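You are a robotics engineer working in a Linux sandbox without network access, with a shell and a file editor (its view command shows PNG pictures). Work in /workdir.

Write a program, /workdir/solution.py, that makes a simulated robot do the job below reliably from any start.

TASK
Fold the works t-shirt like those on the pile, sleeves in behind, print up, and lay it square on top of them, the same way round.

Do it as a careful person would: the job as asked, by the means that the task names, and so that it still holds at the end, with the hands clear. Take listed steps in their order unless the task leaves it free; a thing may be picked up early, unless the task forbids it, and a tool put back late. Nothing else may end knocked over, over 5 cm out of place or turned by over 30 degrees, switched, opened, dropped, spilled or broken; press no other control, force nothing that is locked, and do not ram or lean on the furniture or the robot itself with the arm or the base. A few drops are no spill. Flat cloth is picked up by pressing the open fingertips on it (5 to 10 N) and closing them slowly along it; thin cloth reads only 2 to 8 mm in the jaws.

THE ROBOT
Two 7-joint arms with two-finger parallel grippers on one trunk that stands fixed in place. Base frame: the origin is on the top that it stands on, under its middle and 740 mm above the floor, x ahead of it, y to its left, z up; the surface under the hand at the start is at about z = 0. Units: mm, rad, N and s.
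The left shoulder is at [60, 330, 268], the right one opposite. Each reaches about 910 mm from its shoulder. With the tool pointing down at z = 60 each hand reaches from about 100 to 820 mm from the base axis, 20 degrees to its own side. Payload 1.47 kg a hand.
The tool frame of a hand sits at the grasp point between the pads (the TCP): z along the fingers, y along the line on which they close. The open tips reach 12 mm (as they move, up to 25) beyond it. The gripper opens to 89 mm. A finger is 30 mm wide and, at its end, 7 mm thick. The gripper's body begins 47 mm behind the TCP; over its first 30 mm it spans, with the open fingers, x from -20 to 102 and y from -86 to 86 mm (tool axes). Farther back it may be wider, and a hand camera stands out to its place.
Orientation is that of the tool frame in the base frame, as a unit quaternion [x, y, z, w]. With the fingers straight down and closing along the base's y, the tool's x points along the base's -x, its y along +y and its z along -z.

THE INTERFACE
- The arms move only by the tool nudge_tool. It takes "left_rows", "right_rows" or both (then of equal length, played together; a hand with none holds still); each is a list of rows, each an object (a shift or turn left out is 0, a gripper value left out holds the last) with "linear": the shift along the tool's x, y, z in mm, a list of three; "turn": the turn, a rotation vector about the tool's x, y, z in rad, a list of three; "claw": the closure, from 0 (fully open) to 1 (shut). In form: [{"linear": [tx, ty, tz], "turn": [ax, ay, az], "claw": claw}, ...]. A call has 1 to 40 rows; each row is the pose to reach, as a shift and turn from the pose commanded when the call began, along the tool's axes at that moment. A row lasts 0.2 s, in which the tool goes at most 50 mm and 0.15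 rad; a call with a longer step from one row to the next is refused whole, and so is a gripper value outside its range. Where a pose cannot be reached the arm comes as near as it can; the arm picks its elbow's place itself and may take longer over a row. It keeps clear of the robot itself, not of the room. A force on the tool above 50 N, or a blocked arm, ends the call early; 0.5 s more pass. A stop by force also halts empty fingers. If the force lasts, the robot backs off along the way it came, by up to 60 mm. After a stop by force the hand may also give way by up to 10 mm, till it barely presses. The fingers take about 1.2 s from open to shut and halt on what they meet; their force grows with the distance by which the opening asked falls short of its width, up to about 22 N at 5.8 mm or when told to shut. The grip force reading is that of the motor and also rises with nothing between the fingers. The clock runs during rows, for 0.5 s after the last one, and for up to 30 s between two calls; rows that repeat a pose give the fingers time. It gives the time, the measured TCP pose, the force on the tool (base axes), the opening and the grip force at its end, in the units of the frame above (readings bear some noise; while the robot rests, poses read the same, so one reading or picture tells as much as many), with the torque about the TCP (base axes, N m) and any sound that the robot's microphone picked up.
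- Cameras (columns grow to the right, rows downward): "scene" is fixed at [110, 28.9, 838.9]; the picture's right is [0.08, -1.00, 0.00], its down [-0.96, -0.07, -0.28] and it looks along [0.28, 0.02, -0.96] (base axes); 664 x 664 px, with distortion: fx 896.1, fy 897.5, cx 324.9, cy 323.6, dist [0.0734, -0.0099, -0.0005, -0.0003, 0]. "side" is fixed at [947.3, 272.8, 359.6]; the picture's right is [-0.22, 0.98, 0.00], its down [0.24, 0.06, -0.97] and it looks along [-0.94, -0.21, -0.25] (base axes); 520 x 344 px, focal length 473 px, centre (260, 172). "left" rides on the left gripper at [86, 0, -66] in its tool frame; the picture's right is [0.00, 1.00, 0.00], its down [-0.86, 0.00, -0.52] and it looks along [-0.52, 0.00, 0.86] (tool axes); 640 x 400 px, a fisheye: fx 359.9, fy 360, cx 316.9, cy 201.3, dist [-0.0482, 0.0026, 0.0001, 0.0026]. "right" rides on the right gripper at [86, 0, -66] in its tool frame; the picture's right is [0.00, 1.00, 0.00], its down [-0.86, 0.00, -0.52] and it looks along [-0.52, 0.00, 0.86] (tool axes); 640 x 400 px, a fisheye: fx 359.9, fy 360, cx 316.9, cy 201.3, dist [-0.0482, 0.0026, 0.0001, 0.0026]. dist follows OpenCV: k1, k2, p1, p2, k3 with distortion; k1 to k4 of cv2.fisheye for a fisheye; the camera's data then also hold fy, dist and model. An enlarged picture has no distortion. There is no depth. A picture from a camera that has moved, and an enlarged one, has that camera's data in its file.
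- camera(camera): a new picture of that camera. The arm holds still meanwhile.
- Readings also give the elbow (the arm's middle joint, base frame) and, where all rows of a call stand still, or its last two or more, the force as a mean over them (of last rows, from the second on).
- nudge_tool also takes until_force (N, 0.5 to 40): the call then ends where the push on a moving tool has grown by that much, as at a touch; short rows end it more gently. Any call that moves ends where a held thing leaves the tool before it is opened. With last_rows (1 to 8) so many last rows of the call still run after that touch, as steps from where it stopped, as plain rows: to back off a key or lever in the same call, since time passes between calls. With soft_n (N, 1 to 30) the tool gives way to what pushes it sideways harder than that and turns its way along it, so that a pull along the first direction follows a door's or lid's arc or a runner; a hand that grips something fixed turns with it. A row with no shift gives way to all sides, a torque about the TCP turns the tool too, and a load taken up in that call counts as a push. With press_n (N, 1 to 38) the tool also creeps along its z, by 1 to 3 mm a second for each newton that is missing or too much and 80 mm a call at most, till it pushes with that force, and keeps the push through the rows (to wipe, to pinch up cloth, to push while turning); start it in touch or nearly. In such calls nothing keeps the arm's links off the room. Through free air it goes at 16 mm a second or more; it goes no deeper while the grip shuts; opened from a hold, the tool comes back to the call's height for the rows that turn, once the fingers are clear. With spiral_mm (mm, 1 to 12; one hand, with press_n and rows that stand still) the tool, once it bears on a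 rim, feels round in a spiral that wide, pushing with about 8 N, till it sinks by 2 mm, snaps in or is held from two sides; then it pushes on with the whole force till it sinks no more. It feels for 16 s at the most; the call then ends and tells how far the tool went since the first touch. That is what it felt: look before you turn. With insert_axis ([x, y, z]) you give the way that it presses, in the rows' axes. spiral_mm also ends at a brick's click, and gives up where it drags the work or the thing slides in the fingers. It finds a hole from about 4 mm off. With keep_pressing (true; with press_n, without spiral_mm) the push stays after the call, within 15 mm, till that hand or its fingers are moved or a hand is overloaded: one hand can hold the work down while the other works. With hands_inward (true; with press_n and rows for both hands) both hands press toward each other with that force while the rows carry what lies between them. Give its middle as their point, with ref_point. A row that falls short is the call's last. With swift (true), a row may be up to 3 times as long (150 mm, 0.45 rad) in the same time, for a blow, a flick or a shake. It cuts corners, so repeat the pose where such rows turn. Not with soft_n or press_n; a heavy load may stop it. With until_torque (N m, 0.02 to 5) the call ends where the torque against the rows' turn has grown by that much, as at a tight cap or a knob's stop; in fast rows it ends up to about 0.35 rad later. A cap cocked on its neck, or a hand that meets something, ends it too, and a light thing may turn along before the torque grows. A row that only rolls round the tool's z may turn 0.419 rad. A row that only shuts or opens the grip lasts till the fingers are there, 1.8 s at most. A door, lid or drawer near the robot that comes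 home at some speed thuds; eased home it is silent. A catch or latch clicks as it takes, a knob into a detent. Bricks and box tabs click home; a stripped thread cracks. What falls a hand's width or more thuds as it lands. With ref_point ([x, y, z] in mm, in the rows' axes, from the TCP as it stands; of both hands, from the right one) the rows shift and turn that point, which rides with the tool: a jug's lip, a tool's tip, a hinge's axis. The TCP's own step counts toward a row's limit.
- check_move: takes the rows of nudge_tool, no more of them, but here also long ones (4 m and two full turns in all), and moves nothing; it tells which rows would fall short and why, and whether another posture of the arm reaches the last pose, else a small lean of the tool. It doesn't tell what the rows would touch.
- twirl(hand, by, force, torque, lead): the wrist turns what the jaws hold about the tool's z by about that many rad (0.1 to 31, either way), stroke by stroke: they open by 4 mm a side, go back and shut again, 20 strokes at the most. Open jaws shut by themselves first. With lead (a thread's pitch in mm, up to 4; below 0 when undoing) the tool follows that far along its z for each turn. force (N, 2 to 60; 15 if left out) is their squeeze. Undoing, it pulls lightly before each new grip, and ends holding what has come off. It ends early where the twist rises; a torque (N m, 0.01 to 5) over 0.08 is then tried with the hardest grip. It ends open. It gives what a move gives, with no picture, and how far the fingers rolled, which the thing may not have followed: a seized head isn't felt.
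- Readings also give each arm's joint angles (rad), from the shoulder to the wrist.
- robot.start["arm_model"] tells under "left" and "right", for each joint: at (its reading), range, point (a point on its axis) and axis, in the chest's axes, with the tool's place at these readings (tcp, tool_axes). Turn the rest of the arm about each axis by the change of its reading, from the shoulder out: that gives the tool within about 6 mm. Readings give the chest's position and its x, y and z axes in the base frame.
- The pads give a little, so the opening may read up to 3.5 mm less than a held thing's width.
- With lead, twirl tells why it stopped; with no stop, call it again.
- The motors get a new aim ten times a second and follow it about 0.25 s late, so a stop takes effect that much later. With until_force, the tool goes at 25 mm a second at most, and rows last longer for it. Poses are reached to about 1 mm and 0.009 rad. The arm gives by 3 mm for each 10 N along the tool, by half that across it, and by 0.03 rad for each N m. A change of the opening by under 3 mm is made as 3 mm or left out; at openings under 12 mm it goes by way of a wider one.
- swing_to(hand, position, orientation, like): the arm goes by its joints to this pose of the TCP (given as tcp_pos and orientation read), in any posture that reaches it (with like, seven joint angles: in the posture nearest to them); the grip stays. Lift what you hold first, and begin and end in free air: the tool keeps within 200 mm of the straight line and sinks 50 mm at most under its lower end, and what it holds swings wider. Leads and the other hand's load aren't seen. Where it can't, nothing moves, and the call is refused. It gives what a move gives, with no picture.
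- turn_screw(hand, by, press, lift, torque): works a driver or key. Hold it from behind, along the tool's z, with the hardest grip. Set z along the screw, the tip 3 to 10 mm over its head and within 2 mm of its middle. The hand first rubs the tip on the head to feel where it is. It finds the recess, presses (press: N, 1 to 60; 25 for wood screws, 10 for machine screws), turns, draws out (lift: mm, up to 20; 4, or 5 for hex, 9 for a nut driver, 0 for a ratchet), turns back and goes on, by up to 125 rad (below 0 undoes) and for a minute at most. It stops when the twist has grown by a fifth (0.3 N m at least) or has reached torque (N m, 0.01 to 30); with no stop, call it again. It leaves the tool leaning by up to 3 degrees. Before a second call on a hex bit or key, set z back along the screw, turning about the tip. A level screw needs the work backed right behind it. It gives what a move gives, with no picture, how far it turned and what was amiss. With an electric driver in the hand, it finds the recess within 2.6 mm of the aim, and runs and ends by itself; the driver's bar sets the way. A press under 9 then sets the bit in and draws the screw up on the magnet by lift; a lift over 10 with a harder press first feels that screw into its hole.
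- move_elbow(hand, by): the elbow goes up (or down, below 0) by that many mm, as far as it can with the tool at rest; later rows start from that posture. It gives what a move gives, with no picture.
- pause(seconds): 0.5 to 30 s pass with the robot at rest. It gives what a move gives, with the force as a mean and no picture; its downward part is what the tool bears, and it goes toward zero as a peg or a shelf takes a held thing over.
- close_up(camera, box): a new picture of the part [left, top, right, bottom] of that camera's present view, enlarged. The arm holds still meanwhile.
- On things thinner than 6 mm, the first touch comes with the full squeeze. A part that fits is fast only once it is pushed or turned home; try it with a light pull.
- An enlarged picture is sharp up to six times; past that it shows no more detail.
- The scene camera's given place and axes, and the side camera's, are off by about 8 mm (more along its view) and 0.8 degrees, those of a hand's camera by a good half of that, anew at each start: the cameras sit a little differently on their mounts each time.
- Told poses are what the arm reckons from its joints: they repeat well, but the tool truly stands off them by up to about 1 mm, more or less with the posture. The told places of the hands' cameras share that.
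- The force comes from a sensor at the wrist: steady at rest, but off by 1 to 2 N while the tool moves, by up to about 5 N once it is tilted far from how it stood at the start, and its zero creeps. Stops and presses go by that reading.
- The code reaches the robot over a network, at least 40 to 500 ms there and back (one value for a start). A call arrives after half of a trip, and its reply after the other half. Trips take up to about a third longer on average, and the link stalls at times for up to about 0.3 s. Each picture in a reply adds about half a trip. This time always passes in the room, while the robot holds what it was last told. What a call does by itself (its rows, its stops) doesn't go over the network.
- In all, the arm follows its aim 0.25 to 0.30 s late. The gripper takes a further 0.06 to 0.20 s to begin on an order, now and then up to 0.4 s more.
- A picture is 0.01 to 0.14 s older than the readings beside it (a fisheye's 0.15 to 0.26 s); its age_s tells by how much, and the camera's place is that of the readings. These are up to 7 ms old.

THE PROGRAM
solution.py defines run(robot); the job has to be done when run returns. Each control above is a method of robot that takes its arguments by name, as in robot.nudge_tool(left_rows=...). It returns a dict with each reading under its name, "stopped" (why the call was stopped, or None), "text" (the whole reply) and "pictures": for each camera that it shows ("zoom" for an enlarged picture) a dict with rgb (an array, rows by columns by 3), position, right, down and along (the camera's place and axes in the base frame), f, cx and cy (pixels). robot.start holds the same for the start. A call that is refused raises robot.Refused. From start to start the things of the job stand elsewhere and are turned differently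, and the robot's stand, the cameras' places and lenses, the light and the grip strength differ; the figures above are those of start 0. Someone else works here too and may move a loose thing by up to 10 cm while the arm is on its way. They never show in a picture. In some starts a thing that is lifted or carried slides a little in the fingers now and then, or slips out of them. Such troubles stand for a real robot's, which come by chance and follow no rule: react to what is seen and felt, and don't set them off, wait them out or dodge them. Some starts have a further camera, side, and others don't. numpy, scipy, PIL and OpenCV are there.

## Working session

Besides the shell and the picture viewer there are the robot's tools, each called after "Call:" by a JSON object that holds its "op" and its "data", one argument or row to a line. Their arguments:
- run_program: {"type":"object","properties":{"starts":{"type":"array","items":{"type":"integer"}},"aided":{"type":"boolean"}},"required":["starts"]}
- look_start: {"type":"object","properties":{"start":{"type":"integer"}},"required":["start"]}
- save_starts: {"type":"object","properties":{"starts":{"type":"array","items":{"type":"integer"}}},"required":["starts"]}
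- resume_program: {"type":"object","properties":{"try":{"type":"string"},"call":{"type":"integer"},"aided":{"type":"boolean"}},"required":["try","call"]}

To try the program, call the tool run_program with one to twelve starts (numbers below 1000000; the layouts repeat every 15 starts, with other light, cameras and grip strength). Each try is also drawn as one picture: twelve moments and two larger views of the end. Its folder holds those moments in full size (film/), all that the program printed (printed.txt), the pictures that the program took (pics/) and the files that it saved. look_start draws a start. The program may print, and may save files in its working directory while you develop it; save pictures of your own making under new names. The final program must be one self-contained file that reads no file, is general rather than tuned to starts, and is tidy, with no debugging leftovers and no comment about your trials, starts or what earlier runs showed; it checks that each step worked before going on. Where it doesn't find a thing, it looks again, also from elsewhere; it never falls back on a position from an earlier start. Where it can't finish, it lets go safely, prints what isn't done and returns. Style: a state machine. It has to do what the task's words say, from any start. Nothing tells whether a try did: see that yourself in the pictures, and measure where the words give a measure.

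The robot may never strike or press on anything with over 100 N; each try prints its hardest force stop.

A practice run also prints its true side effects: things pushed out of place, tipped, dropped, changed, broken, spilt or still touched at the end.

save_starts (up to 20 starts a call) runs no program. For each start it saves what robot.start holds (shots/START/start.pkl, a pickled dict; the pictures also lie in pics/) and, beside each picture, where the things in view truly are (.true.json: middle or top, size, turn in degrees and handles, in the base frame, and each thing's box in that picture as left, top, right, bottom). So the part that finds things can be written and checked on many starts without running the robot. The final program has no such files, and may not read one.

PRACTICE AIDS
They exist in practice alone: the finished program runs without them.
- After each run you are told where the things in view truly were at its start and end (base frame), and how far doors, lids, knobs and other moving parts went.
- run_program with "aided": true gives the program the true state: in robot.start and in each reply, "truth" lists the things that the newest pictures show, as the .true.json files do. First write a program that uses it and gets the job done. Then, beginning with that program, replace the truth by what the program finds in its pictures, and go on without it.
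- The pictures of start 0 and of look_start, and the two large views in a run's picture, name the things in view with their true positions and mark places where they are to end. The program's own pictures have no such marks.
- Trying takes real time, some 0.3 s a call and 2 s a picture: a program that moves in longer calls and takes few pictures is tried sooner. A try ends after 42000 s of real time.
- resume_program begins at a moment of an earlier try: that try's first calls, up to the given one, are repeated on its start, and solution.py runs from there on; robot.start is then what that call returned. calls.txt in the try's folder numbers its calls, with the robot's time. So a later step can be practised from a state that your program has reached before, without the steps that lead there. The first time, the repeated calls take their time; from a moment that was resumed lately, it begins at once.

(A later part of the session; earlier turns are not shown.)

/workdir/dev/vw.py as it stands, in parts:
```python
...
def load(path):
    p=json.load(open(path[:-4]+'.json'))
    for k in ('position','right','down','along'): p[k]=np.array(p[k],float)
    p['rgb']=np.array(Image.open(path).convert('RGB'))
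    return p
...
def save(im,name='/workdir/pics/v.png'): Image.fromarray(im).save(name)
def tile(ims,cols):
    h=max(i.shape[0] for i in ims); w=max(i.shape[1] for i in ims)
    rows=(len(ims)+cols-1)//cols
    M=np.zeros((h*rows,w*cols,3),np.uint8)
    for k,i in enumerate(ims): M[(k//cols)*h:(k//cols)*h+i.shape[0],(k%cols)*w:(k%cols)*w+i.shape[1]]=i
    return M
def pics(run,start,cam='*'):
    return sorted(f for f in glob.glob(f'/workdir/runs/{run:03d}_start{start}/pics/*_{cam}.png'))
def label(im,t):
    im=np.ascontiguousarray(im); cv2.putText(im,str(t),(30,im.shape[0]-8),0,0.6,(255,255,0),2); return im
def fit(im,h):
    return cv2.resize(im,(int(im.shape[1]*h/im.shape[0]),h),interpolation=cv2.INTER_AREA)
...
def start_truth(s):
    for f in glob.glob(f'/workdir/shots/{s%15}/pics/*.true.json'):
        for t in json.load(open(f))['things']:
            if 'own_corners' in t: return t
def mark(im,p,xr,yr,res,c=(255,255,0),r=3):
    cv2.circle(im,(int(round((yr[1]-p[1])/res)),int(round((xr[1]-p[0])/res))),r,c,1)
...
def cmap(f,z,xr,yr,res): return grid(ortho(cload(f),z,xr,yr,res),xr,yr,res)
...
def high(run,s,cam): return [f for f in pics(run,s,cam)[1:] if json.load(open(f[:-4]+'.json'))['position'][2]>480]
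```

```bash
cd /workdir; cat runs/015_start12/log.txt | cut -c1-260
```

```text
{'cuff': 216, 'T': 2.5, 'sweep': 1, 'open1': 55, 'lean1': 25, 'up': 0, 'hem': 15, 'hemx': 15, 'arc': 0.85, 'out': 20, 'flip': 0, 'carry': 220, 'pile_y': 190, 'past': 0, 'inset': 18, 'tilt': 6, 'open2': 60, 'wider': 12, 'first': 130, 'h': 256, 'lean3': 25}
== survey
#1 swing 2/10 |[380,480,450,0,-22,0] F[0.1,-0.2,0.1] w88.9 |[386,-254,344,0,0,0] F[0.1,0.1,0.0] w88.9   
#3 swing 5/32 |[380,480,450,0,-22,0] F[-0.2,-0.2,0.1] w88.9 |[380,-50,450,0,-22,0] F[0.3,0.8,-0.2] w88.9   
#5 swing 9/66 |[380,480,450,0,-22,0] F[0.0,0.0,-0.1] w88.9 |[380,-220,430,-180,14,0] F[0.0,0.5,-0.7] w88.9   
#7 swing 13/88 |[380,134,450,0,-22,0] F[-0.5,-0.4,0.2] w88.9 |[380,-220,430,-180,14,0] F[0.0,0.5,-0.6] w88.9   
#9 swing 18/127 |[380,136,430,180,14,0] F[0.0,0.2,0.1] w88.9 |[380,-220,430,-180,14,0] F[0.1,0.6,-0.7] w88.9   
#11 swing 21/144 |[356,457,430,180,17,-2] F[-0.1,-0.1,0.2] w88.9 |[380,-220,430,-180,14,0] F[0.1,0.6,-0.5] w88.9   
pile Box([358, 448] 0.0 [354, 284]) errors {'left': [0, 1, 0, -2, -1, 3], 'right': [-1, -1, -1, 1, -1, 3]}
== take_shirt
grips [526, 128] [144, 207] [16, 15] [537, 22] [134, -4]
#13 swing 25/165 |[339,0,230,187,0,0] F[0.0,-0.2,0.0] w88.9 |[380,-220,430,-180,14,0] F[0.0,0.4,-0.5] w88.9   
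#14 swing 28/188 |[340,0,230,187,0,0] F[-0.1,-0.1,-0.2] w88.9 |[537,-200,230,-74,0,0] F[-0.1,0.4,-0.1] w88.9   
#15 nudge 30/200 |[134,-4,69,187,0,0] F[-0.1,-0.4,0.2] w55.0 |[536,22,69,-74,0,0] F[0.0,0.4,-0.1] w55.0   
   truth [[618,-289,10],[526,132,2],[136,198,7],[199,-327,40]] [161,-99,2] 56 [[180,-351,15],[618,-289,10],[526,132,2],[136,198,7]]
#18 nudge 32/324 |[134,-5,31,187,0,0] F[-0.2,-0.1,0.4] w55.0 |[537,22,31,-74,0,0] F[0.4,0.5,-0.3] w55.0   
#19 nudge 36/875 |[134,-6,28,187,0,0] F[-0.2,0.1,6.9] w6.2 |[538,23,28,-74,0,0] F[-1.2,0.0,7.2] w3.9   
== fold_first_side
#20 nudge 41/1417 |[662,24,464,90,55,0] F[-0.1,-2.7,-0.8] w5.1 |[659,-576,466,-180,55,0] F[0.8,2.8,-1.1] w3.5   
#21 nudge 46/1779 |[280,-104,38,90,25,0] F[0.2,-2.4,0.0] w5.1 |[279,-705,39,-180,25,0] F[0.9,2.9,1.7] w3.5   
   truth [[514,-684,-99],[356,-707,12],[459,-174,15],[664,-246,-82]] [399,-144,8] 40 [[570,-660,-8],[657,-178,-1],[285,-95,30],[261,-721,3]]
#24 nudge 49/1914 |[257,-103,104,90,25,0] F[-0.1,0.0,-0.1] w45.2 |[279,-706,39,-180,25,0] F[0.4,0.7,0.9] w3.5   
#25 nudge 51/2079 |[380,119,260,90,0,0] F[-0.3,-0.1,-0.1] w88.9 |[279,-706,39,-180,25,0] F[0.2,0.6,0.9] w3.5   
== fold_hem
#26 nudge 57/2529 |[380,119,260,90,0,0] F[-0.4,-0.2,-0.3] w88.9 |[283,-120,54,-180,0,0] F[0.2,0.6,1.1] w3.5   
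   truth [[272,-391,19],[291,-178,67],[458,-191,13],[662,-279,-75]] [400,-162,7] 69 [[655,-414,0],[654,-205,1],[245,-116,25],[235,-374,16]]
   tpile [355, 446, 29] 90.0
   tpile [337, 454, 9] 88.0
#29 nudge 60/2742 |[380,119,260,90,0,0] F[-0.3,-0.2,-0.1] w88.9 |[283,-121,124,-180,0,0] F[-0.2,0.6,-0.5] w44.9   
#30 nudge 62/2784 |[380,119,260,90,0,0] F[-0.1,-0.1,-0.1] w88.9 |[401,-181,259,-180,0,0] F[0.1,0.4,-0.4] w88.9   
== fetch_pile
goal [385, 190] 6
#31 swing 65/2795 |[343,644,171,-90,0,0] F[0.2,-0.3,-0.1] w88.9 |[401,-180,259,-180,0,0] F[0.1,0.4,-0.2] w88.9   
#32 nudge 67/2801 |[345,630,21,270,0,0] F[-0.2,-0.2,0.0] w88.9 |[401,-180,259,-180,0,0] F[0.0,0.3,-0.4] w88.9   
#33 nudge 71/2823 |[368,345,20,270,0,0] F[0.0,1.1,0.1] w88.9 |[401,-180,259,-180,0,0] F[0.1,0.3,-0.4] w88.9   
   truth [[272,-391,18],[299,-197,66],[458,-191,13],[662,-279,-75]] [400,-162,7] 66 [[655,-414,0],[654,-205,1],[246,-108,37],[235,-374,16]]
   tpile [366, 187, 9] 90.0
   tpile [382, 185, 29] 93.0
#36 nudge 73/2835 |[371,386,171,270,0,0] F[-0.3,-0.4,-0.3] w88.9 |[401,-180,259,-180,0,0] F[0.0,0.3,-0.3] w88.9   
#37 swing 75/2842 |[385,190,431,180,22,0] F[-0.2,-0.2,-0.2] w88.9 |[400,-180,259,-180,0,0] F[0.0,0.3,-0.4] w88.9   
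   truth [[272,-391,18],[299,-197,66],[458,-191,13],[662,-279,-75]] [400,-162,7] 66 [[655,-414,0],[654,-205,1],[246,-108,37],[235,-374,16]]
   tpile [382, 185, 29] 93.0
   tpile [366, 187, 9] 90.0
pile Box([387, 188] 3.7 [352, 283])
#39 swing 78/2853 |[380,120,300,90,0,0] F[0.0,-0.1,-0.1] w88.9 |[401,-180,259,-180,0,0] F[0.1,0.5,-0.4] w88.9   
== take_packet
#40 swing 80/2858 |[380,120,300,90,0,0] F[-0.1,-0.3,0.1] w88.9 |[400,-260,430,-180,14,0] F[0.4,0.6,-0.4] w88.9   
   truth [[272,-391,18],[299,-197,66],[458,-191,13],[662,-279,-75]] [400,-162,7] 66 [[655,-414,0],[654,-205,1],[246,-108,37],[235,-374,16]]
   tpile [382, 185, 29] 93.0
   tpile [366, 187, 9] 90.0
packet corners -406 -98 {'left': [237, -120], 'right': [249, -380]}
#43 swing 83/2867 |[340,0,230,92,0,0] F[0.1,-0.1,0.0] w88.9 |[400,-260,430,-180,14,0] F[-0.1,0.7,-0.1] w88.9   
#44 swing 85/2873 |[340,0,230,92,0,0] F[-0.1,-0.3,-0.1] w88.9 |[339,-385,230,-267,-4,1] F[-0.1,0.9,-0.1] w88.9   
#45 nudge 88/2883 |[239,-120,73,93,6,0] F[0.0,-0.4,0.0] w60.1 |[250,-385,78,-267,5,20] F[-0.4,-0.1,-0.4] w60.1   
   truth [[272,-391,18],[299,-197,67],[458,-191,13],[662,-279,-75]] [400,-162,7] 67 [[655,-414,0],[654,-205,1],[246,-108,37],[235,-374,16]]
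   tpile [382, 185, 29] 93.0
   tpile [366, 187, 9] 90.0
#48 nudge 90/2928 |[236,-120,37,92,6,0] F[0.0,-0.1,0.3] w60.1 |[250,-385,40,-267,5,20] F[-0.1,0.2,-0.1] w60.1   
#49 nudge 97/3181 |[239,-122,30,93,6,0] F[-0.1,0.6,8.3] w5.1 |[252,-382,31,-267,6,19] F[-0.6,1.2,7.9] w5.9   
== lay_on_pile
#50 nudge 105/3500 |[243,308,567,184,0,1] F[0.5,-0.2,-0.7] w4.7 |[501,307,552,-177,38,55] F[-0.8,0.4,-2.1] w4.7   
   truth [[529,327,549],[241,342,479],[520,352,252],[572,418,53]] [459,340,207] 570 [[586,259,143],[569,427,70],[230,351,480],[226,306,534]]
#53 nudge 111/3741 |[263,-22,322,184,0,0] F[0.2,-0.1,-0.6] w4.7 |[534,-2,322,-176,0,0] F[-0.2,0.4,-0.7] w4.7   
   truth [[551,-1,291],[260,10,234],[524,133,54],[589,339,1]] [461,142,45] 325 [[336,-43,284],[630,200,31],[575,357,8],[244,7,232]]
   tpile [382, 185, 29] 93.0
   tpile [366, 187, 9] 90.0
#56 nudge 115/3939 |[245,303,87,184,-8,-24] F[0.2,-0.8,0.0] w4.7 |[503,308,88,-176,26,10] F[0.2,-1.4,1.5] w4.7   
   truth [[532,315,67],[245,239,41],[524,146,46],[591,339,1]] [464,146,43] 107 [[460,62,76],[629,116,38],[590,353,9],[227,298,78]]
   tpile [382, 185, 29] 93.0
   tpile [366, 187, 9] 90.0
#59 nudge 118/4135 |[252,325,153,184,-8,-23] F[-0.1,-0.4,-0.8] w44.9 |[480,297,150,-176,26,10] F[-0.1,0.5,-1.4] w44.9   
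#60 nudge 120/4163 |[293,325,223,184,-8,-23] F[-0.1,-0.2,-0.4] w88.9 |[479,237,241,-176,26,10] F[-0.2,0.3,-0.5] w88.9   
#61 swing 122/4167 |[293,325,223,184,-8,-23] F[0.0,-0.2,-0.3] w88.9 |[430,-250,300,-180,0,0] F[-0.1,0.2,0.0] w88.9   
== return_pile
#62 swing 125/4171 |[388,189,430,184,22,1] F[0.0,-0.2,-0.4] w88.9 |[430,-249,300,-180,0,0] F[0.0,0.2,0.1] w88.9   
   truth [[534,335,44],[244,239,41],[524,146,46],[591,339,1]] [464,145,43] 105 [[250,215,55],[629,114,36],[590,353,9],[234,334,49]]
   tpile [382, 185, 29] 93.0
   tpile [366, 187, 9] 90.0
packet Box([424, 198] 0.7 [408, 300]) print None None
#65 swing 128/4180 |[407,-10,170,93,-1,20] F[0.4,-0.2,-0.3] w88.9 |[430,-250,300,-180,0,0] F[0.1,0.5,0.0] w88.9   
#66 nudge 130/4184 |[406,3,22,94,-1,20] F[0.2,-0.2,-0.1] w88.9 |[430,-249,300,-180,0,0] F[0.1,0.3,0.2] w88.9   
#67 nudge 134/4258 |[377,286,27,94,-1,20] F[1.2,-6.4,9.7] w91.3 |[430,-249,300,-180,0,0] F[0.1,0.4,0.3] w88.9   
   truth [[511,591,44],[218,502,42],[496,401,46],[567,592,1]] [436,402,43] 105 [[223,476,54],[600,367,35],[567,606,8],[206,591,30]]
   tpile [343, 424, 9] 91.0
   tpile [354, 443, 29] 92.0
#70 nudge 136/4314 |[374,260,70,94,-2,20] F[0.0,-0.2,-0.2] w88.9 |[430,-250,300,-180,0,0] F[0.0,0.1,0.2] w88.9  stopped in row 3 (left hand): the held thing left the tool; the commanded pose is now the measured one 
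#71 nudge 138/4328 |[377,249,171,93,-1,20] F[0.1,-0.4,-0.2] w88.9 |[430,-249,300,-180,0,0] F[-0.1,0.2,0.3] w88.9   
#72 swing 140/4332 |[359,448,430,184,15,-1] F[0.1,-0.1,-0.4] w88.9 |[430,-249,300,-180,0,0] F[0.0,0.0,0.2] w88.9   
   truth [[511,590,45],[219,501,42],[496,400,46],[567,592,1]] [436,401,43] 105 [[223,476,54],[600,365,35],[566,605,9],[207,591,30]]
   tpile [354, 442, 29] 92.0
   tpile [343, 423, 9] 91.0
packet Box([378, 453] 0.8 [370, 304]) print None None
```

View /workdir/runs/015_start12/film.png

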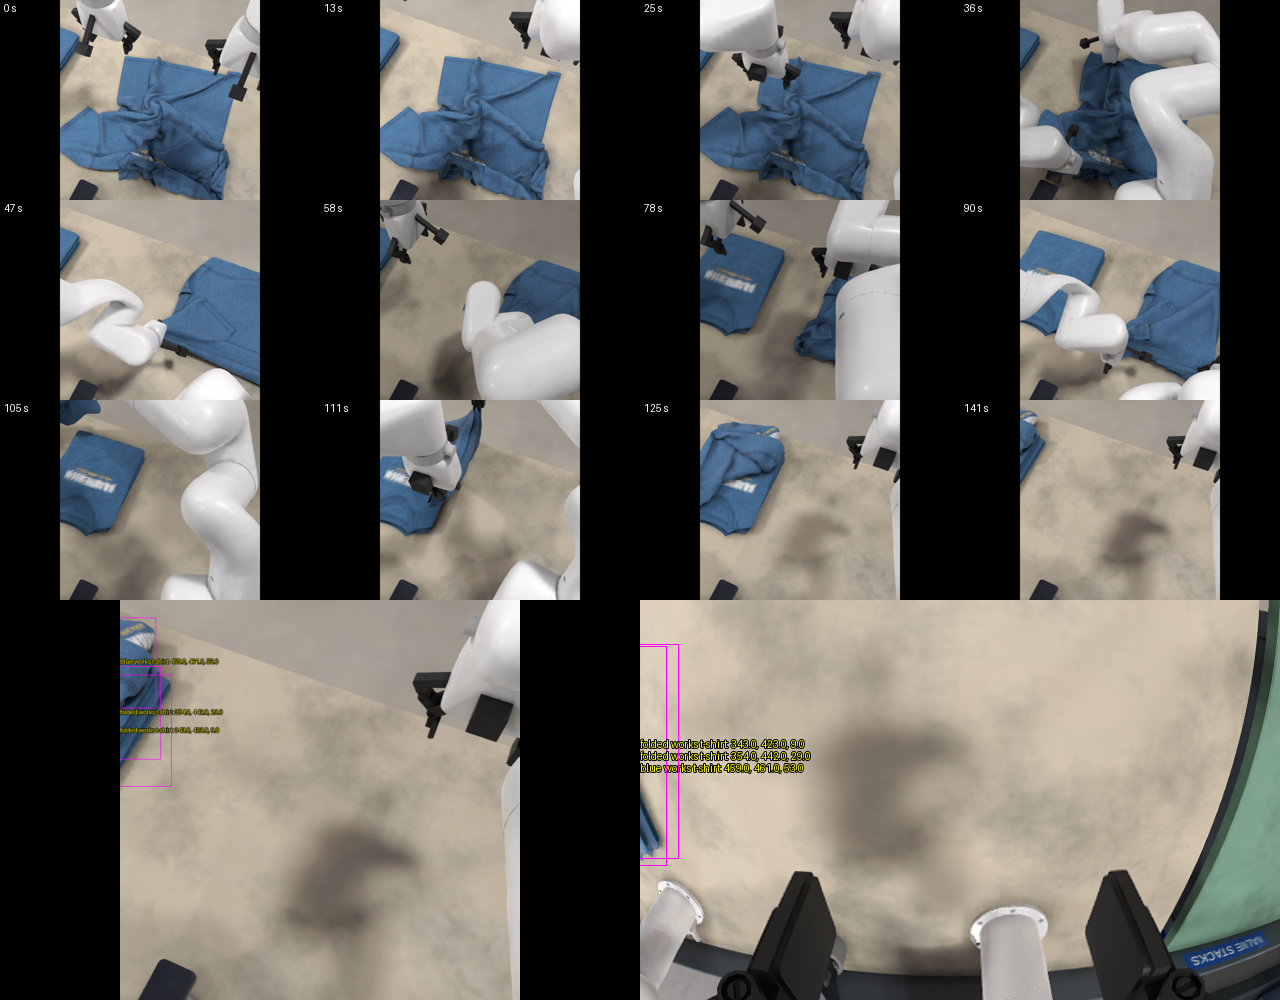

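```bash
cd /workdir/dev; cat > /tmp/a.py <<'E'
from vw import *
ims=[]
for s in (0,1,2,3,5,6,9,12,13,14):
    f=high(15,s,'right')[-1]
    ims.append(label(cmap(f,12,(180,700),(-500,0),1.6),s))
save(tile(ims,4))
E
./py /tmp/a.py
```

```text
(no output)
```

View /workdir/pics/v.png

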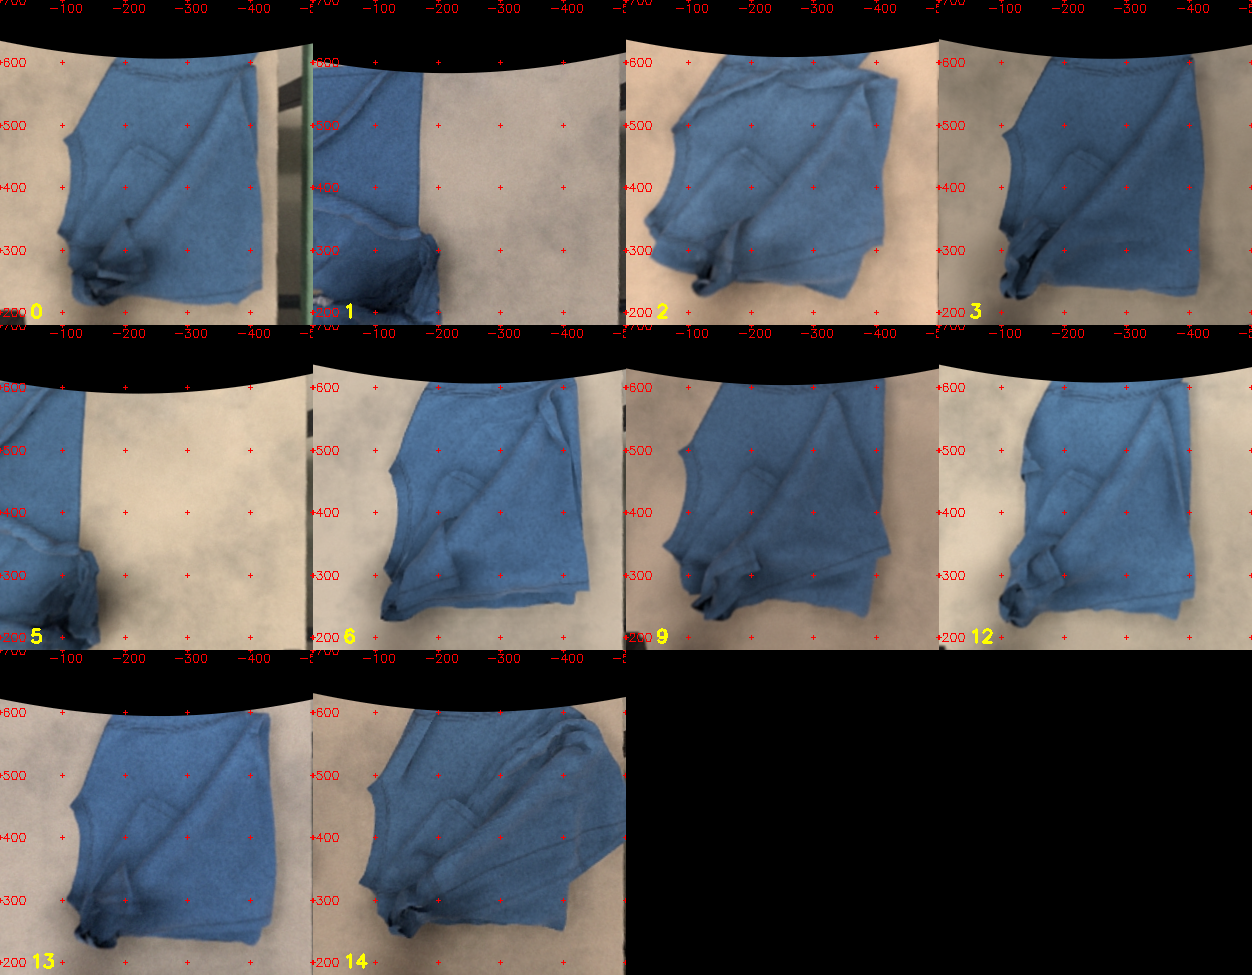

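```bash
cd /workdir/runs; for s in 1 3 7 9 13 14; do echo "=== $s"; grep -v -e tpile -e truth 015_start$s/log.txt | tail -6 | cut -c1-330; done; for s in 0 2 3 6 9 13 14 1 5; do echo "=== $s"; grep -A12 "== fold_first" 015_start$s/log.txt | grep -e truth -e tension| cut -c1-100; done
```

```text
=== 1
#34 nudge 62/2897 |[380,120,261,90,0,0] F[-0.2,-0.1,-0.4] w88.8 |[282,-53,92,-90,0,-55] F[-0.8,0.1,-0.4] w88.8 ['right row 1 (row 1: the arm would meet the other arm; short by 30.0 mm and 0.14 rad)']  
#35 nudge 63/2900 |[380,120,261,90,0,0] F[-0.4,-0.3,-0.3] w88.8 |[282,-53,92,-90,0,-55] F[-1.0,-0.1,-0.3] w88.8 ['right row 1 (row 1: the arm would meet the other arm; short by 30.0 mm and 0.14 rad)']  
#36 nudge 64/2903 |[380,120,261,90,0,0] F[-0.2,-0.2,-0.3] w88.8 |[282,-53,92,-90,0,-55] F[-1.0,0.0,-0.3] w88.8 ['right row 1 (row 1: the arm would meet the other arm; short by 30.0 mm and 0.14 rad)']  
#37 nudge 64/2906 |[380,120,261,90,0,0] F[-0.2,-0.1,-0.2] w88.8 |[282,-53,92,-90,0,-55] F[-1.0,-0.1,-0.4] w88.8 ['right row 1 (row 1: the arm would meet the other arm; short by 30.0 mm and 0.14 rad)']  
#38 nudge 65/2910 |[380,120,261,90,0,0] F[-0.4,0.0,-0.1] w88.8 |[282,-53,92,-90,0,-55] F[-1.1,0.0,-0.5] w88.8 ['right row 1 (row 1: the arm would meet the other arm; short by 30.0 mm and 0.14 rad)']  
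SETBACK a move ended early (out of reach)
=== 3
packet corners -416 -99 {'left': [242, -135], 'right': [246, -390]}
#43 swing 82/2923 |[339,-1,230,91,0,0] F[0.0,0.0,-0.3] w88.4 |[400,-260,430,-180,14,0] F[0.2,0.2,-0.5] w88.8   
#44 swing 85/2930 |[340,0,230,91,0,0] F[-0.1,-0.1,-0.3] w88.4 |[340,-394,230,-269,-3,1] F[0.4,-0.1,-0.1] w88.8   
#45 nudge 87/2936 |[241,-135,77,91,12,0] F[-0.1,-0.1,-0.2] w59.7 |[244,-394,81,-269,11,20] F[0.5,0.2,0.1] w60.1   
#48 nudge 90/2969 |[241,-135,77,91,12,0] F[0.0,-0.2,0.0] w59.7 |[244,-396,81,-269,11,20] F[0.6,0.4,0.3] w60.1  stopped in row 1 (right hand): the arm was blocked (forearm on something outside); the commanded pose is now the measure 
SETBACK a move ended early (stopped in row 1 (right hand): the arm was blocked (forearm on something outside); the commanded pose is now the measured one)
=== 7
#22 nudge 50/1711 |[282,-105,38,90,25,0] F[0.4,-3.0,0.8] w4.8 |[278,-726,86,-90,25,0] F[-0.7,2.4,-1.0] w5.8   
#25 nudge 53/1935 |[257,-104,103,90,25,0] F[0.4,0.4,0.0] w44.8 |[279,-727,87,-90,25,0] F[-0.5,-0.1,-0.7] w5.8   
#26 nudge 55/2098 |[379,120,262,90,0,0] F[-0.1,0.0,-0.3] w89.0 |[279,-727,87,-90,25,0] F[-0.5,-0.1,-0.6] w5.8   
== fold_hem
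#27 nudge 57/2276 |[379,119,262,90,0,0] F[-0.2,0.0,-0.3] w89.0 |[278,-727,86,-90,25,0] F[-0.5,-0.2,-0.6] w5.8  stopped in row 1 (right hand): the arm was blocked (forearm on something outside); the commanded pose is now the measure 
SETBACK a move ended early (stopped in row 1 (right hand): the arm was blocked (forearm on something outside); the commanded pose is now the measured one)
=== 9
#40 swing 70/2667 |[380,120,300,90,0,0] F[-0.1,0.0,0.1] w89.0 |[400,-260,430,-180,14,0] F[0.0,0.4,0.4] w89.0   
packet corners -393 -62 {'left': [255, -135], 'right': [260, -367]}
#43 swing 72/2675 |[340,0,230,91,0,0] F[-0.3,0.0,0.0] w89.0 |[400,-260,430,-180,14,0] F[0.0,0.3,0.0] w89.0   
#44 swing 74/2683 |[340,0,230,91,0,0] F[-0.1,0.1,-0.2] w89.0 |[340,-367,230,-269,-5,1] F[0.2,0.3,0.5] w89.0   
#45 nudge 78/2700 |[254,-135,77,91,6,0] F[-0.1,0.0,-0.1] w74.9 |[260,-371,81,-268,5,0] F[0.0,0.1,0.3] w74.9  stopped in row 8 (right hand): the arm was blocked; the commanded pose is now the measured one 
SETBACK a move ended early (stopped in row 8 (right hand): the arm was blocked; the commanded pose is now the measured one)
=== 13
#33 swing 72/2777 |[379,119,261,90,0,0] F[-0.2,0.0,0.0] w88.8 |[400,-260,430,-180,14,0] F[0.1,-0.6,0.5] w88.8   
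packet corners -434 -108 {'left': [243, -155], 'right': [248, -408]}
#36 swing 75/2788 |[341,-1,230,91,0,0] F[-0.1,0.0,0.1] w88.8 |[400,-260,430,-180,14,0] F[0.2,-0.3,0.5] w88.8   
#37 swing 78/2794 |[341,0,230,91,0,0] F[-0.2,0.0,0.2] w88.8 |[340,-408,230,-269,-2,1] F[0.0,0.1,0.1] w88.8   
#38 nudge 82/2805 |[243,-156,95,91,6,0] F[-0.5,0.1,-0.1] w59.9 |[249,-409,98,-268,-1,3] F[0.3,-0.1,0.0] w59.9  stopped in row 8 (right hand): the arm was blocked (forearm on something outside); the commanded pose is now the measure 
SETBACK a move ended early (stopped in row 8 (right hand): the arm was blocked (forearm on something outside); the commanded pose is now the measured one)
=== 14
#58 nudge 126/3503 |[335,126,366,204,0,0] F[0.2,0.1,-0.6] w6.5 |[557,203,349,-155,17,19] F[-0.6,0.4,-0.2] w3.6 ['left  row 2 (row 2: the arm would meet the other arm; short by 12.0 mm and 0.0 rad)']  
#59 nudge 128/3546 |[342,110,354,205,0,0] F[0.3,0.3,-0.7] w6.5 |[566,186,338,-156,16,16] F[-0.6,0.0,-0.2] w3.6 ['left  row 1 (row 1: the arm would meet the other arm; short by 13.0 mm and 0.0 rad)']  
#60 nudge 129/3593 |[375,34,324,204,0,0] F[0.5,0.1,-0.6] w6.5 |[597,122,323,-155,12,11] F[-0.6,0.2,-0.3] w3.6 ['left  row 3 (row 3: the arm would meet the other arm; short by 10.0 mm and 0.0 rad)']  
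#61 nudge 130/3651 |[377,31,324,204,0,0] F[0.5,0.2,-0.5] w6.5 |[610,97,323,-156,12,9] F[-0.7,0.2,-0.1] w3.6 ['left  row 1 (row 1: the arm would meet the other arm; short by 29.0 mm and 0.0 rad)']  
#62 nudge 132/3699 |[380,25,324,204,0,0] F[0.6,0.3,-0.5] w6.5 |[615,86,322,-155,11,8] F[-0.8,0.3,-0.3] w3.6 ['left  row 1 (row 1: the arm would meet the other arm; short by 24.0 mm and 0.0 rad)']  
SETBACK a move ended early (out of reach)
=== 0
   tension 6 2.9 603
   truth [[543,-762,13],[366,-723,14],[463,-186,13],[660,-273,-76]] [399,-115,21] 78 [[544,-765,1],[
   truth [[241,-412,2],[262,-218,54],[461,-201,13],[664,-296,-70]] [401,-109,2] 59 [[239,-421,11],[6
=== 2
   tension 9 1.7 612
   tension 15 2.2 618
   truth [[399,-663,1],[333,-734,35],[454,-198,11],[661,-251,-74]] [405,-113,2] 82 [[496,-640,19],[6
   truth [[312,-385,11],[291,-150,44],[458,-169,15],[666,-275,-63]] [430,-74,2] 60 [[641,-385,5],[65
=== 3
   truth [[410,-689,2],[338,-718,37],[452,-187,13],[666,-261,-83]] [402,-106,2] 85 [[543,-626,17],[6
   truth [[237,-398,15],[338,-178,26],[451,-205,11],[666,-297,-76]] [408,-112,2] 54 [[235,-409,22],[
=== 6
   tension 12 1.2 613
   tension 21 1.6 623
   tension 27 2.1 629
   tension 33 2.3 635
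   truth [[380,-658,2],[365,-728,2],[463,-199,12],[661,-286,-80]] [403,-125,2] 79 [[553,-622,12],[65
=== 9
   truth [[542,-654,-118],[354,-705,16],[462,-179,10],[666,-252,-92]] [414,-86,2] 37 [[585,-655,-1],
   truth [[337,-415,12],[310,-196,46],[463,-182,10],[664,-272,-87]] [420,-87,2] 52 [[242,-377,26],[6
=== 13
   tension 14 1.7 608
   tension 20 2.3 614
   truth [[527,-777,2],[343,-738,19],[456,-204,11],[663,-259,-67]] [383,-119,2] 79 [[541,-779,2],[65
   truth [[270,-413,12],[290,-187,56],[453,-217,9],[664,-274,-61]] [381,-122,2] 62 [[647,-413,3],[65
=== 14
   tension 6 2.3 603
   truth [[572,-681,2],[347,-696,21],[456,-193,8],[678,-257,-82]] [406,-91,2] 84 [[264,-722,62],[676
   truth [[347,-434,11],[306,-205,42],[454,-197,6],[677,-261,-80]] [405,-94,2] 53 [[254,-394,16],[66
=== 1
   truth [[569,-760,2],[330,-720,6],[464,-189,13],[664,-242,-72]] [396,-83,2] 81 [[569,-760,2],[651,
   truth [[284,-420,2],[283,-190,52],[463,-197,12],[663,-253,-69]] [394,-91,2] 54 [[284,-420,2],[655
=== 5
   truth [[558,-777,2],[346,-723,7],[464,-180,11],[660,-254,-77]] [404,-89,2] 89 [[558,-777,2],[655,
   truth [[274,-408,2],[272,-188,41],[461,-179,10],[663,-261,-72]] [404,-87,2] 50 [[651,-396,2],[652
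```

```bash
cd /workdir/dev; cat > /tmp/a.py <<'E'
from vw import *
import glob
ims=[]
for s in (1,5,7,10,3,13):
    fs=sorted(glob.glob(f'/workdir/runs/015_start{s}/film/*'))
    print(s,[f.split('/')[-1] for f in fs][-4:])
    for cam in('scene','side'):
        p=pics(15,s,cam)
        if len(p)>1: ims.append(label(fit(load(p[-1])['rgb'],330),s))
save(tile(ims,3))
E
./py /tmp/a.py
```

```text
1 ['08_54s.png', '09_64s.png', '10_66s.png', '11_66s.png']
5 ['08_59s.png', '09_64s.png', '10_70s.png', '11_71s.png']
7 ['08_51s.png', '09_57s.png', '10_58s.png', '11_58s.png']
10 ['08_52s.png', '09_52s.png', '10_53s.png', '11_53s.png']
3 ['08_71s.png', '09_85s.png', '10_90s.png', '11_90s.png']
13 ['08_66s.png', '09_72s.png', '10_83s.png', '11_83s.png']
```

View /workdir/pics/v.png

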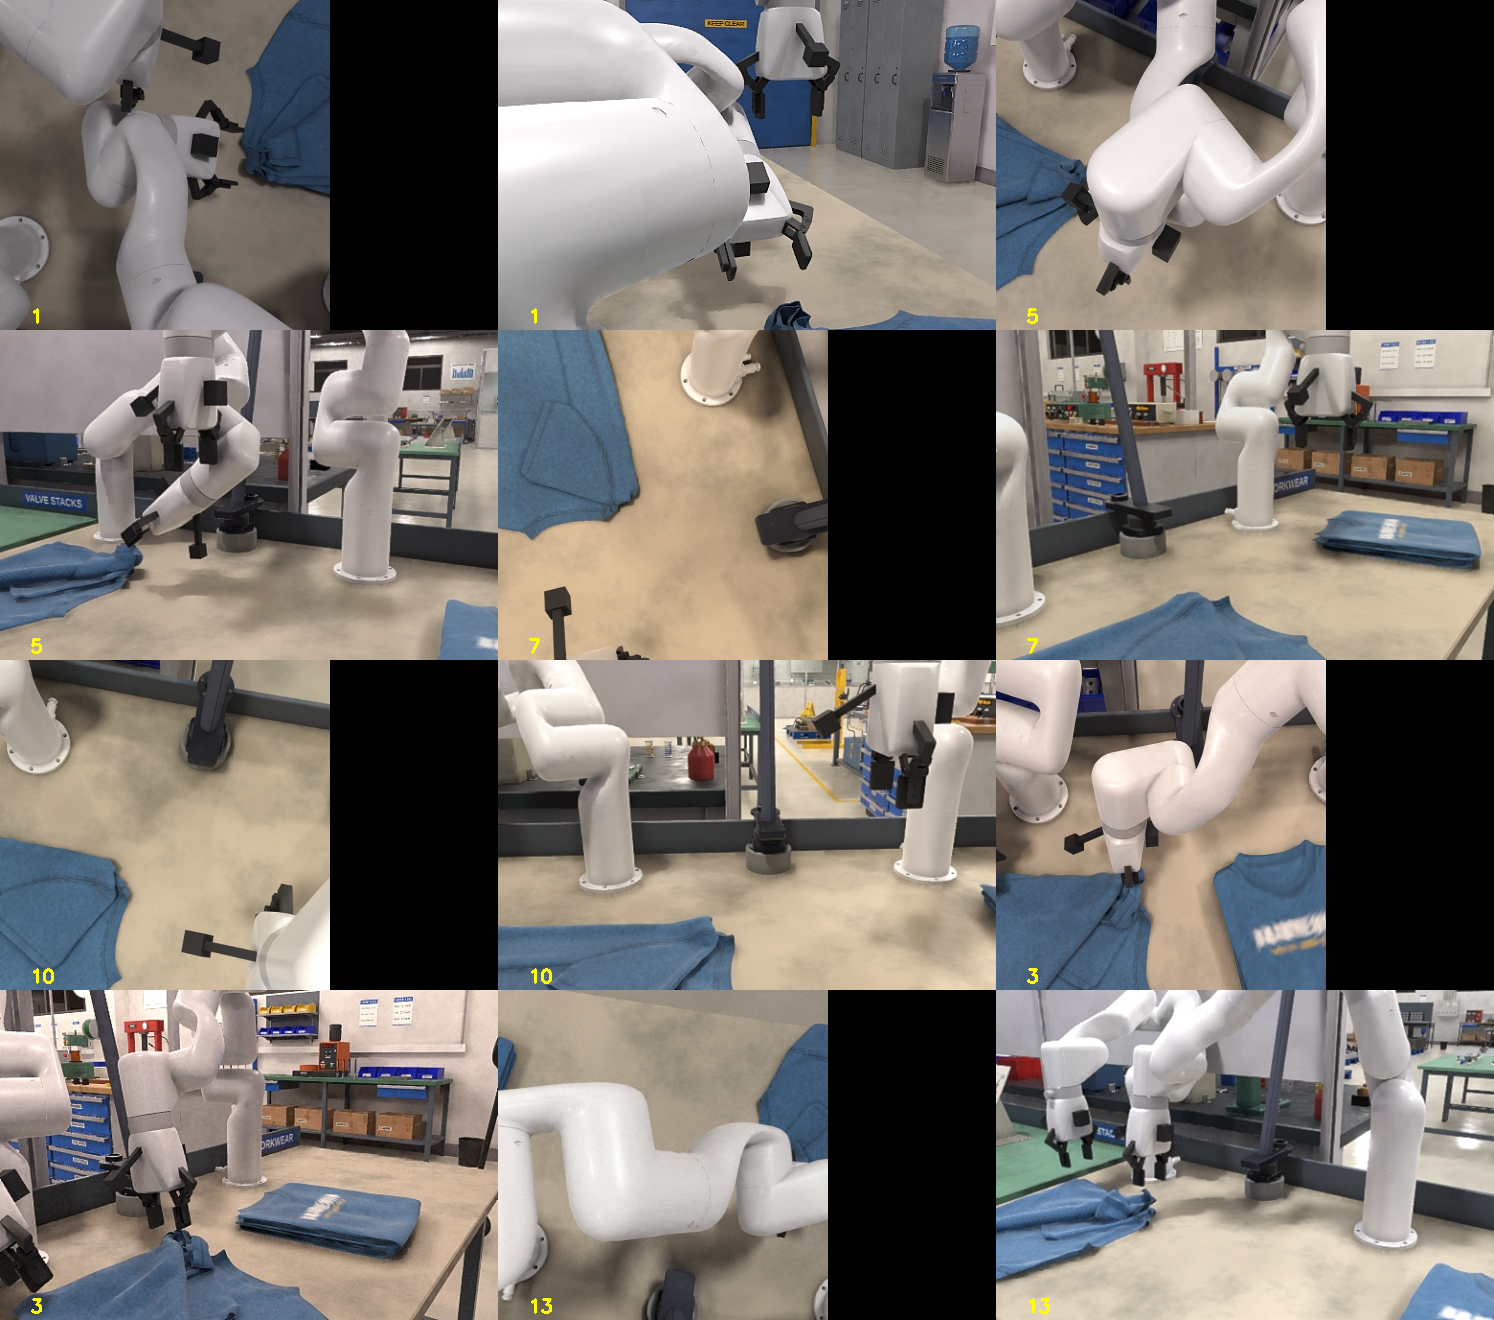

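```bash
cd /workdir/dev
cat > /tmp/a.py <<'E'
from vw import *
ims=[]
for s in (0,9):
    t=start_truth(s); print(t['own_corners'],t['neck'])
    fs=pics(15,s,'left'); fr=pics(15,s,'right'); print([f[-14:] for f in fs[:6]],[f[-14:] for f in fr[:4]])
    c=t['centre']; xr=(60,660); yr=(c[1]-330,c[1]+370)
    for f in (fr[1],fs[3]):
        im=cmap(f,10,xr,yr,0.95)
        for p in t['own_corners']+[t['neck']]: mark(im,p,xr,yr,0.95)
        ims.append(im)
save(tile(ims,2))
E
./py /tmp/a.py
```

```text
[[611.0, -99.0, 10.0], [572.0, 330.0, 2.0], [193.0, 444.0, 7.0], [191.0, -84.0, 40.0]] [181.0, 147.0, 2.0]
['s/000_left.png', 's/002_left.png', 's/009_left.png', 's/012_left.png', 's/014_left.png', 's/020_left.png'] ['/000_right.png', '/004_right.png', '/007_right.png', '/021_right.png']
[[606.0, -318.0, 10.0], [570.0, 110.0, 2.0], [192.0, 228.0, 7.0], [186.0, -301.0, 40.0]] [178.0, -70.0, 2.0]
['s/000_left.png', 's/002_left.png', 's/009_left.png', 's/012_left.png', 's/014_left.png', 's/019_left.png'] ['/000_right.png', '/004_right.png', '/007_right.png', '/021_right.png']
```

View /workdir/pics/v.png

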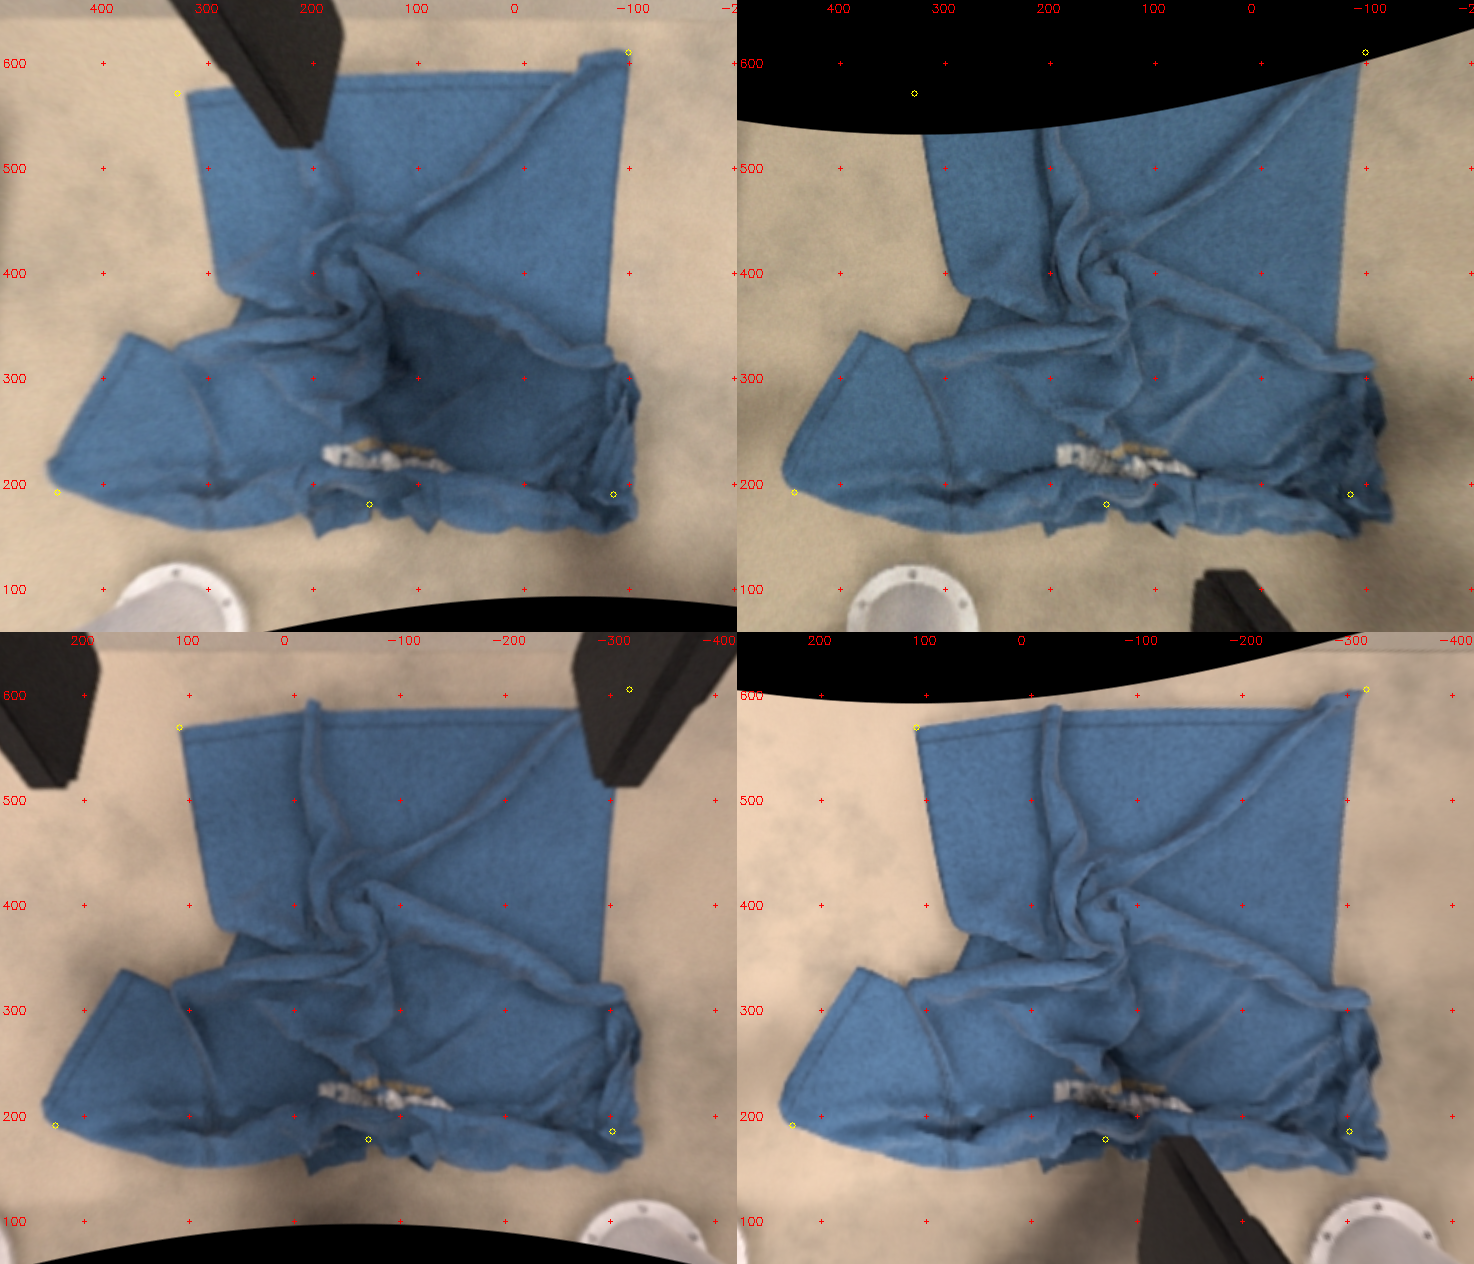

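```bash
cd /workdir/dev; cp main.py main15.py
awk '/def take_strip/,/def return_pile/' main14.py | head -90; grep -v -e tpile -e truth ../runs/014_start12/log.txt | sed -n '/take_strip/,$p' | cut -c1-170 | head -30; head -5 ../runs/015_start7/calls.txt | cut -c1-300
```

```text
1 2.6 s swing_to
2 2.8 s camera
3 5.2 s swing_to
4 5.4 s camera
5 9.7 s swing_to
```

```bash
cd /workdir/dev; cat > /tmp/a.py <<'E'
from vw import *
ims=[]
for s in (0,1,2,3,5,6,7,9,10,12,13,14):
    try:
        f=high(14,s,'left')[-1]; p=load(f)['position']
        ims.append(label(cmap(f,45,(130,650),(p[1]-260,p[1]+260),1.6),s))
    except Exception as e: print(s,e)
save(tile(ims,4))
E
./py /tmp/a.py
```

```text
(no output)
```

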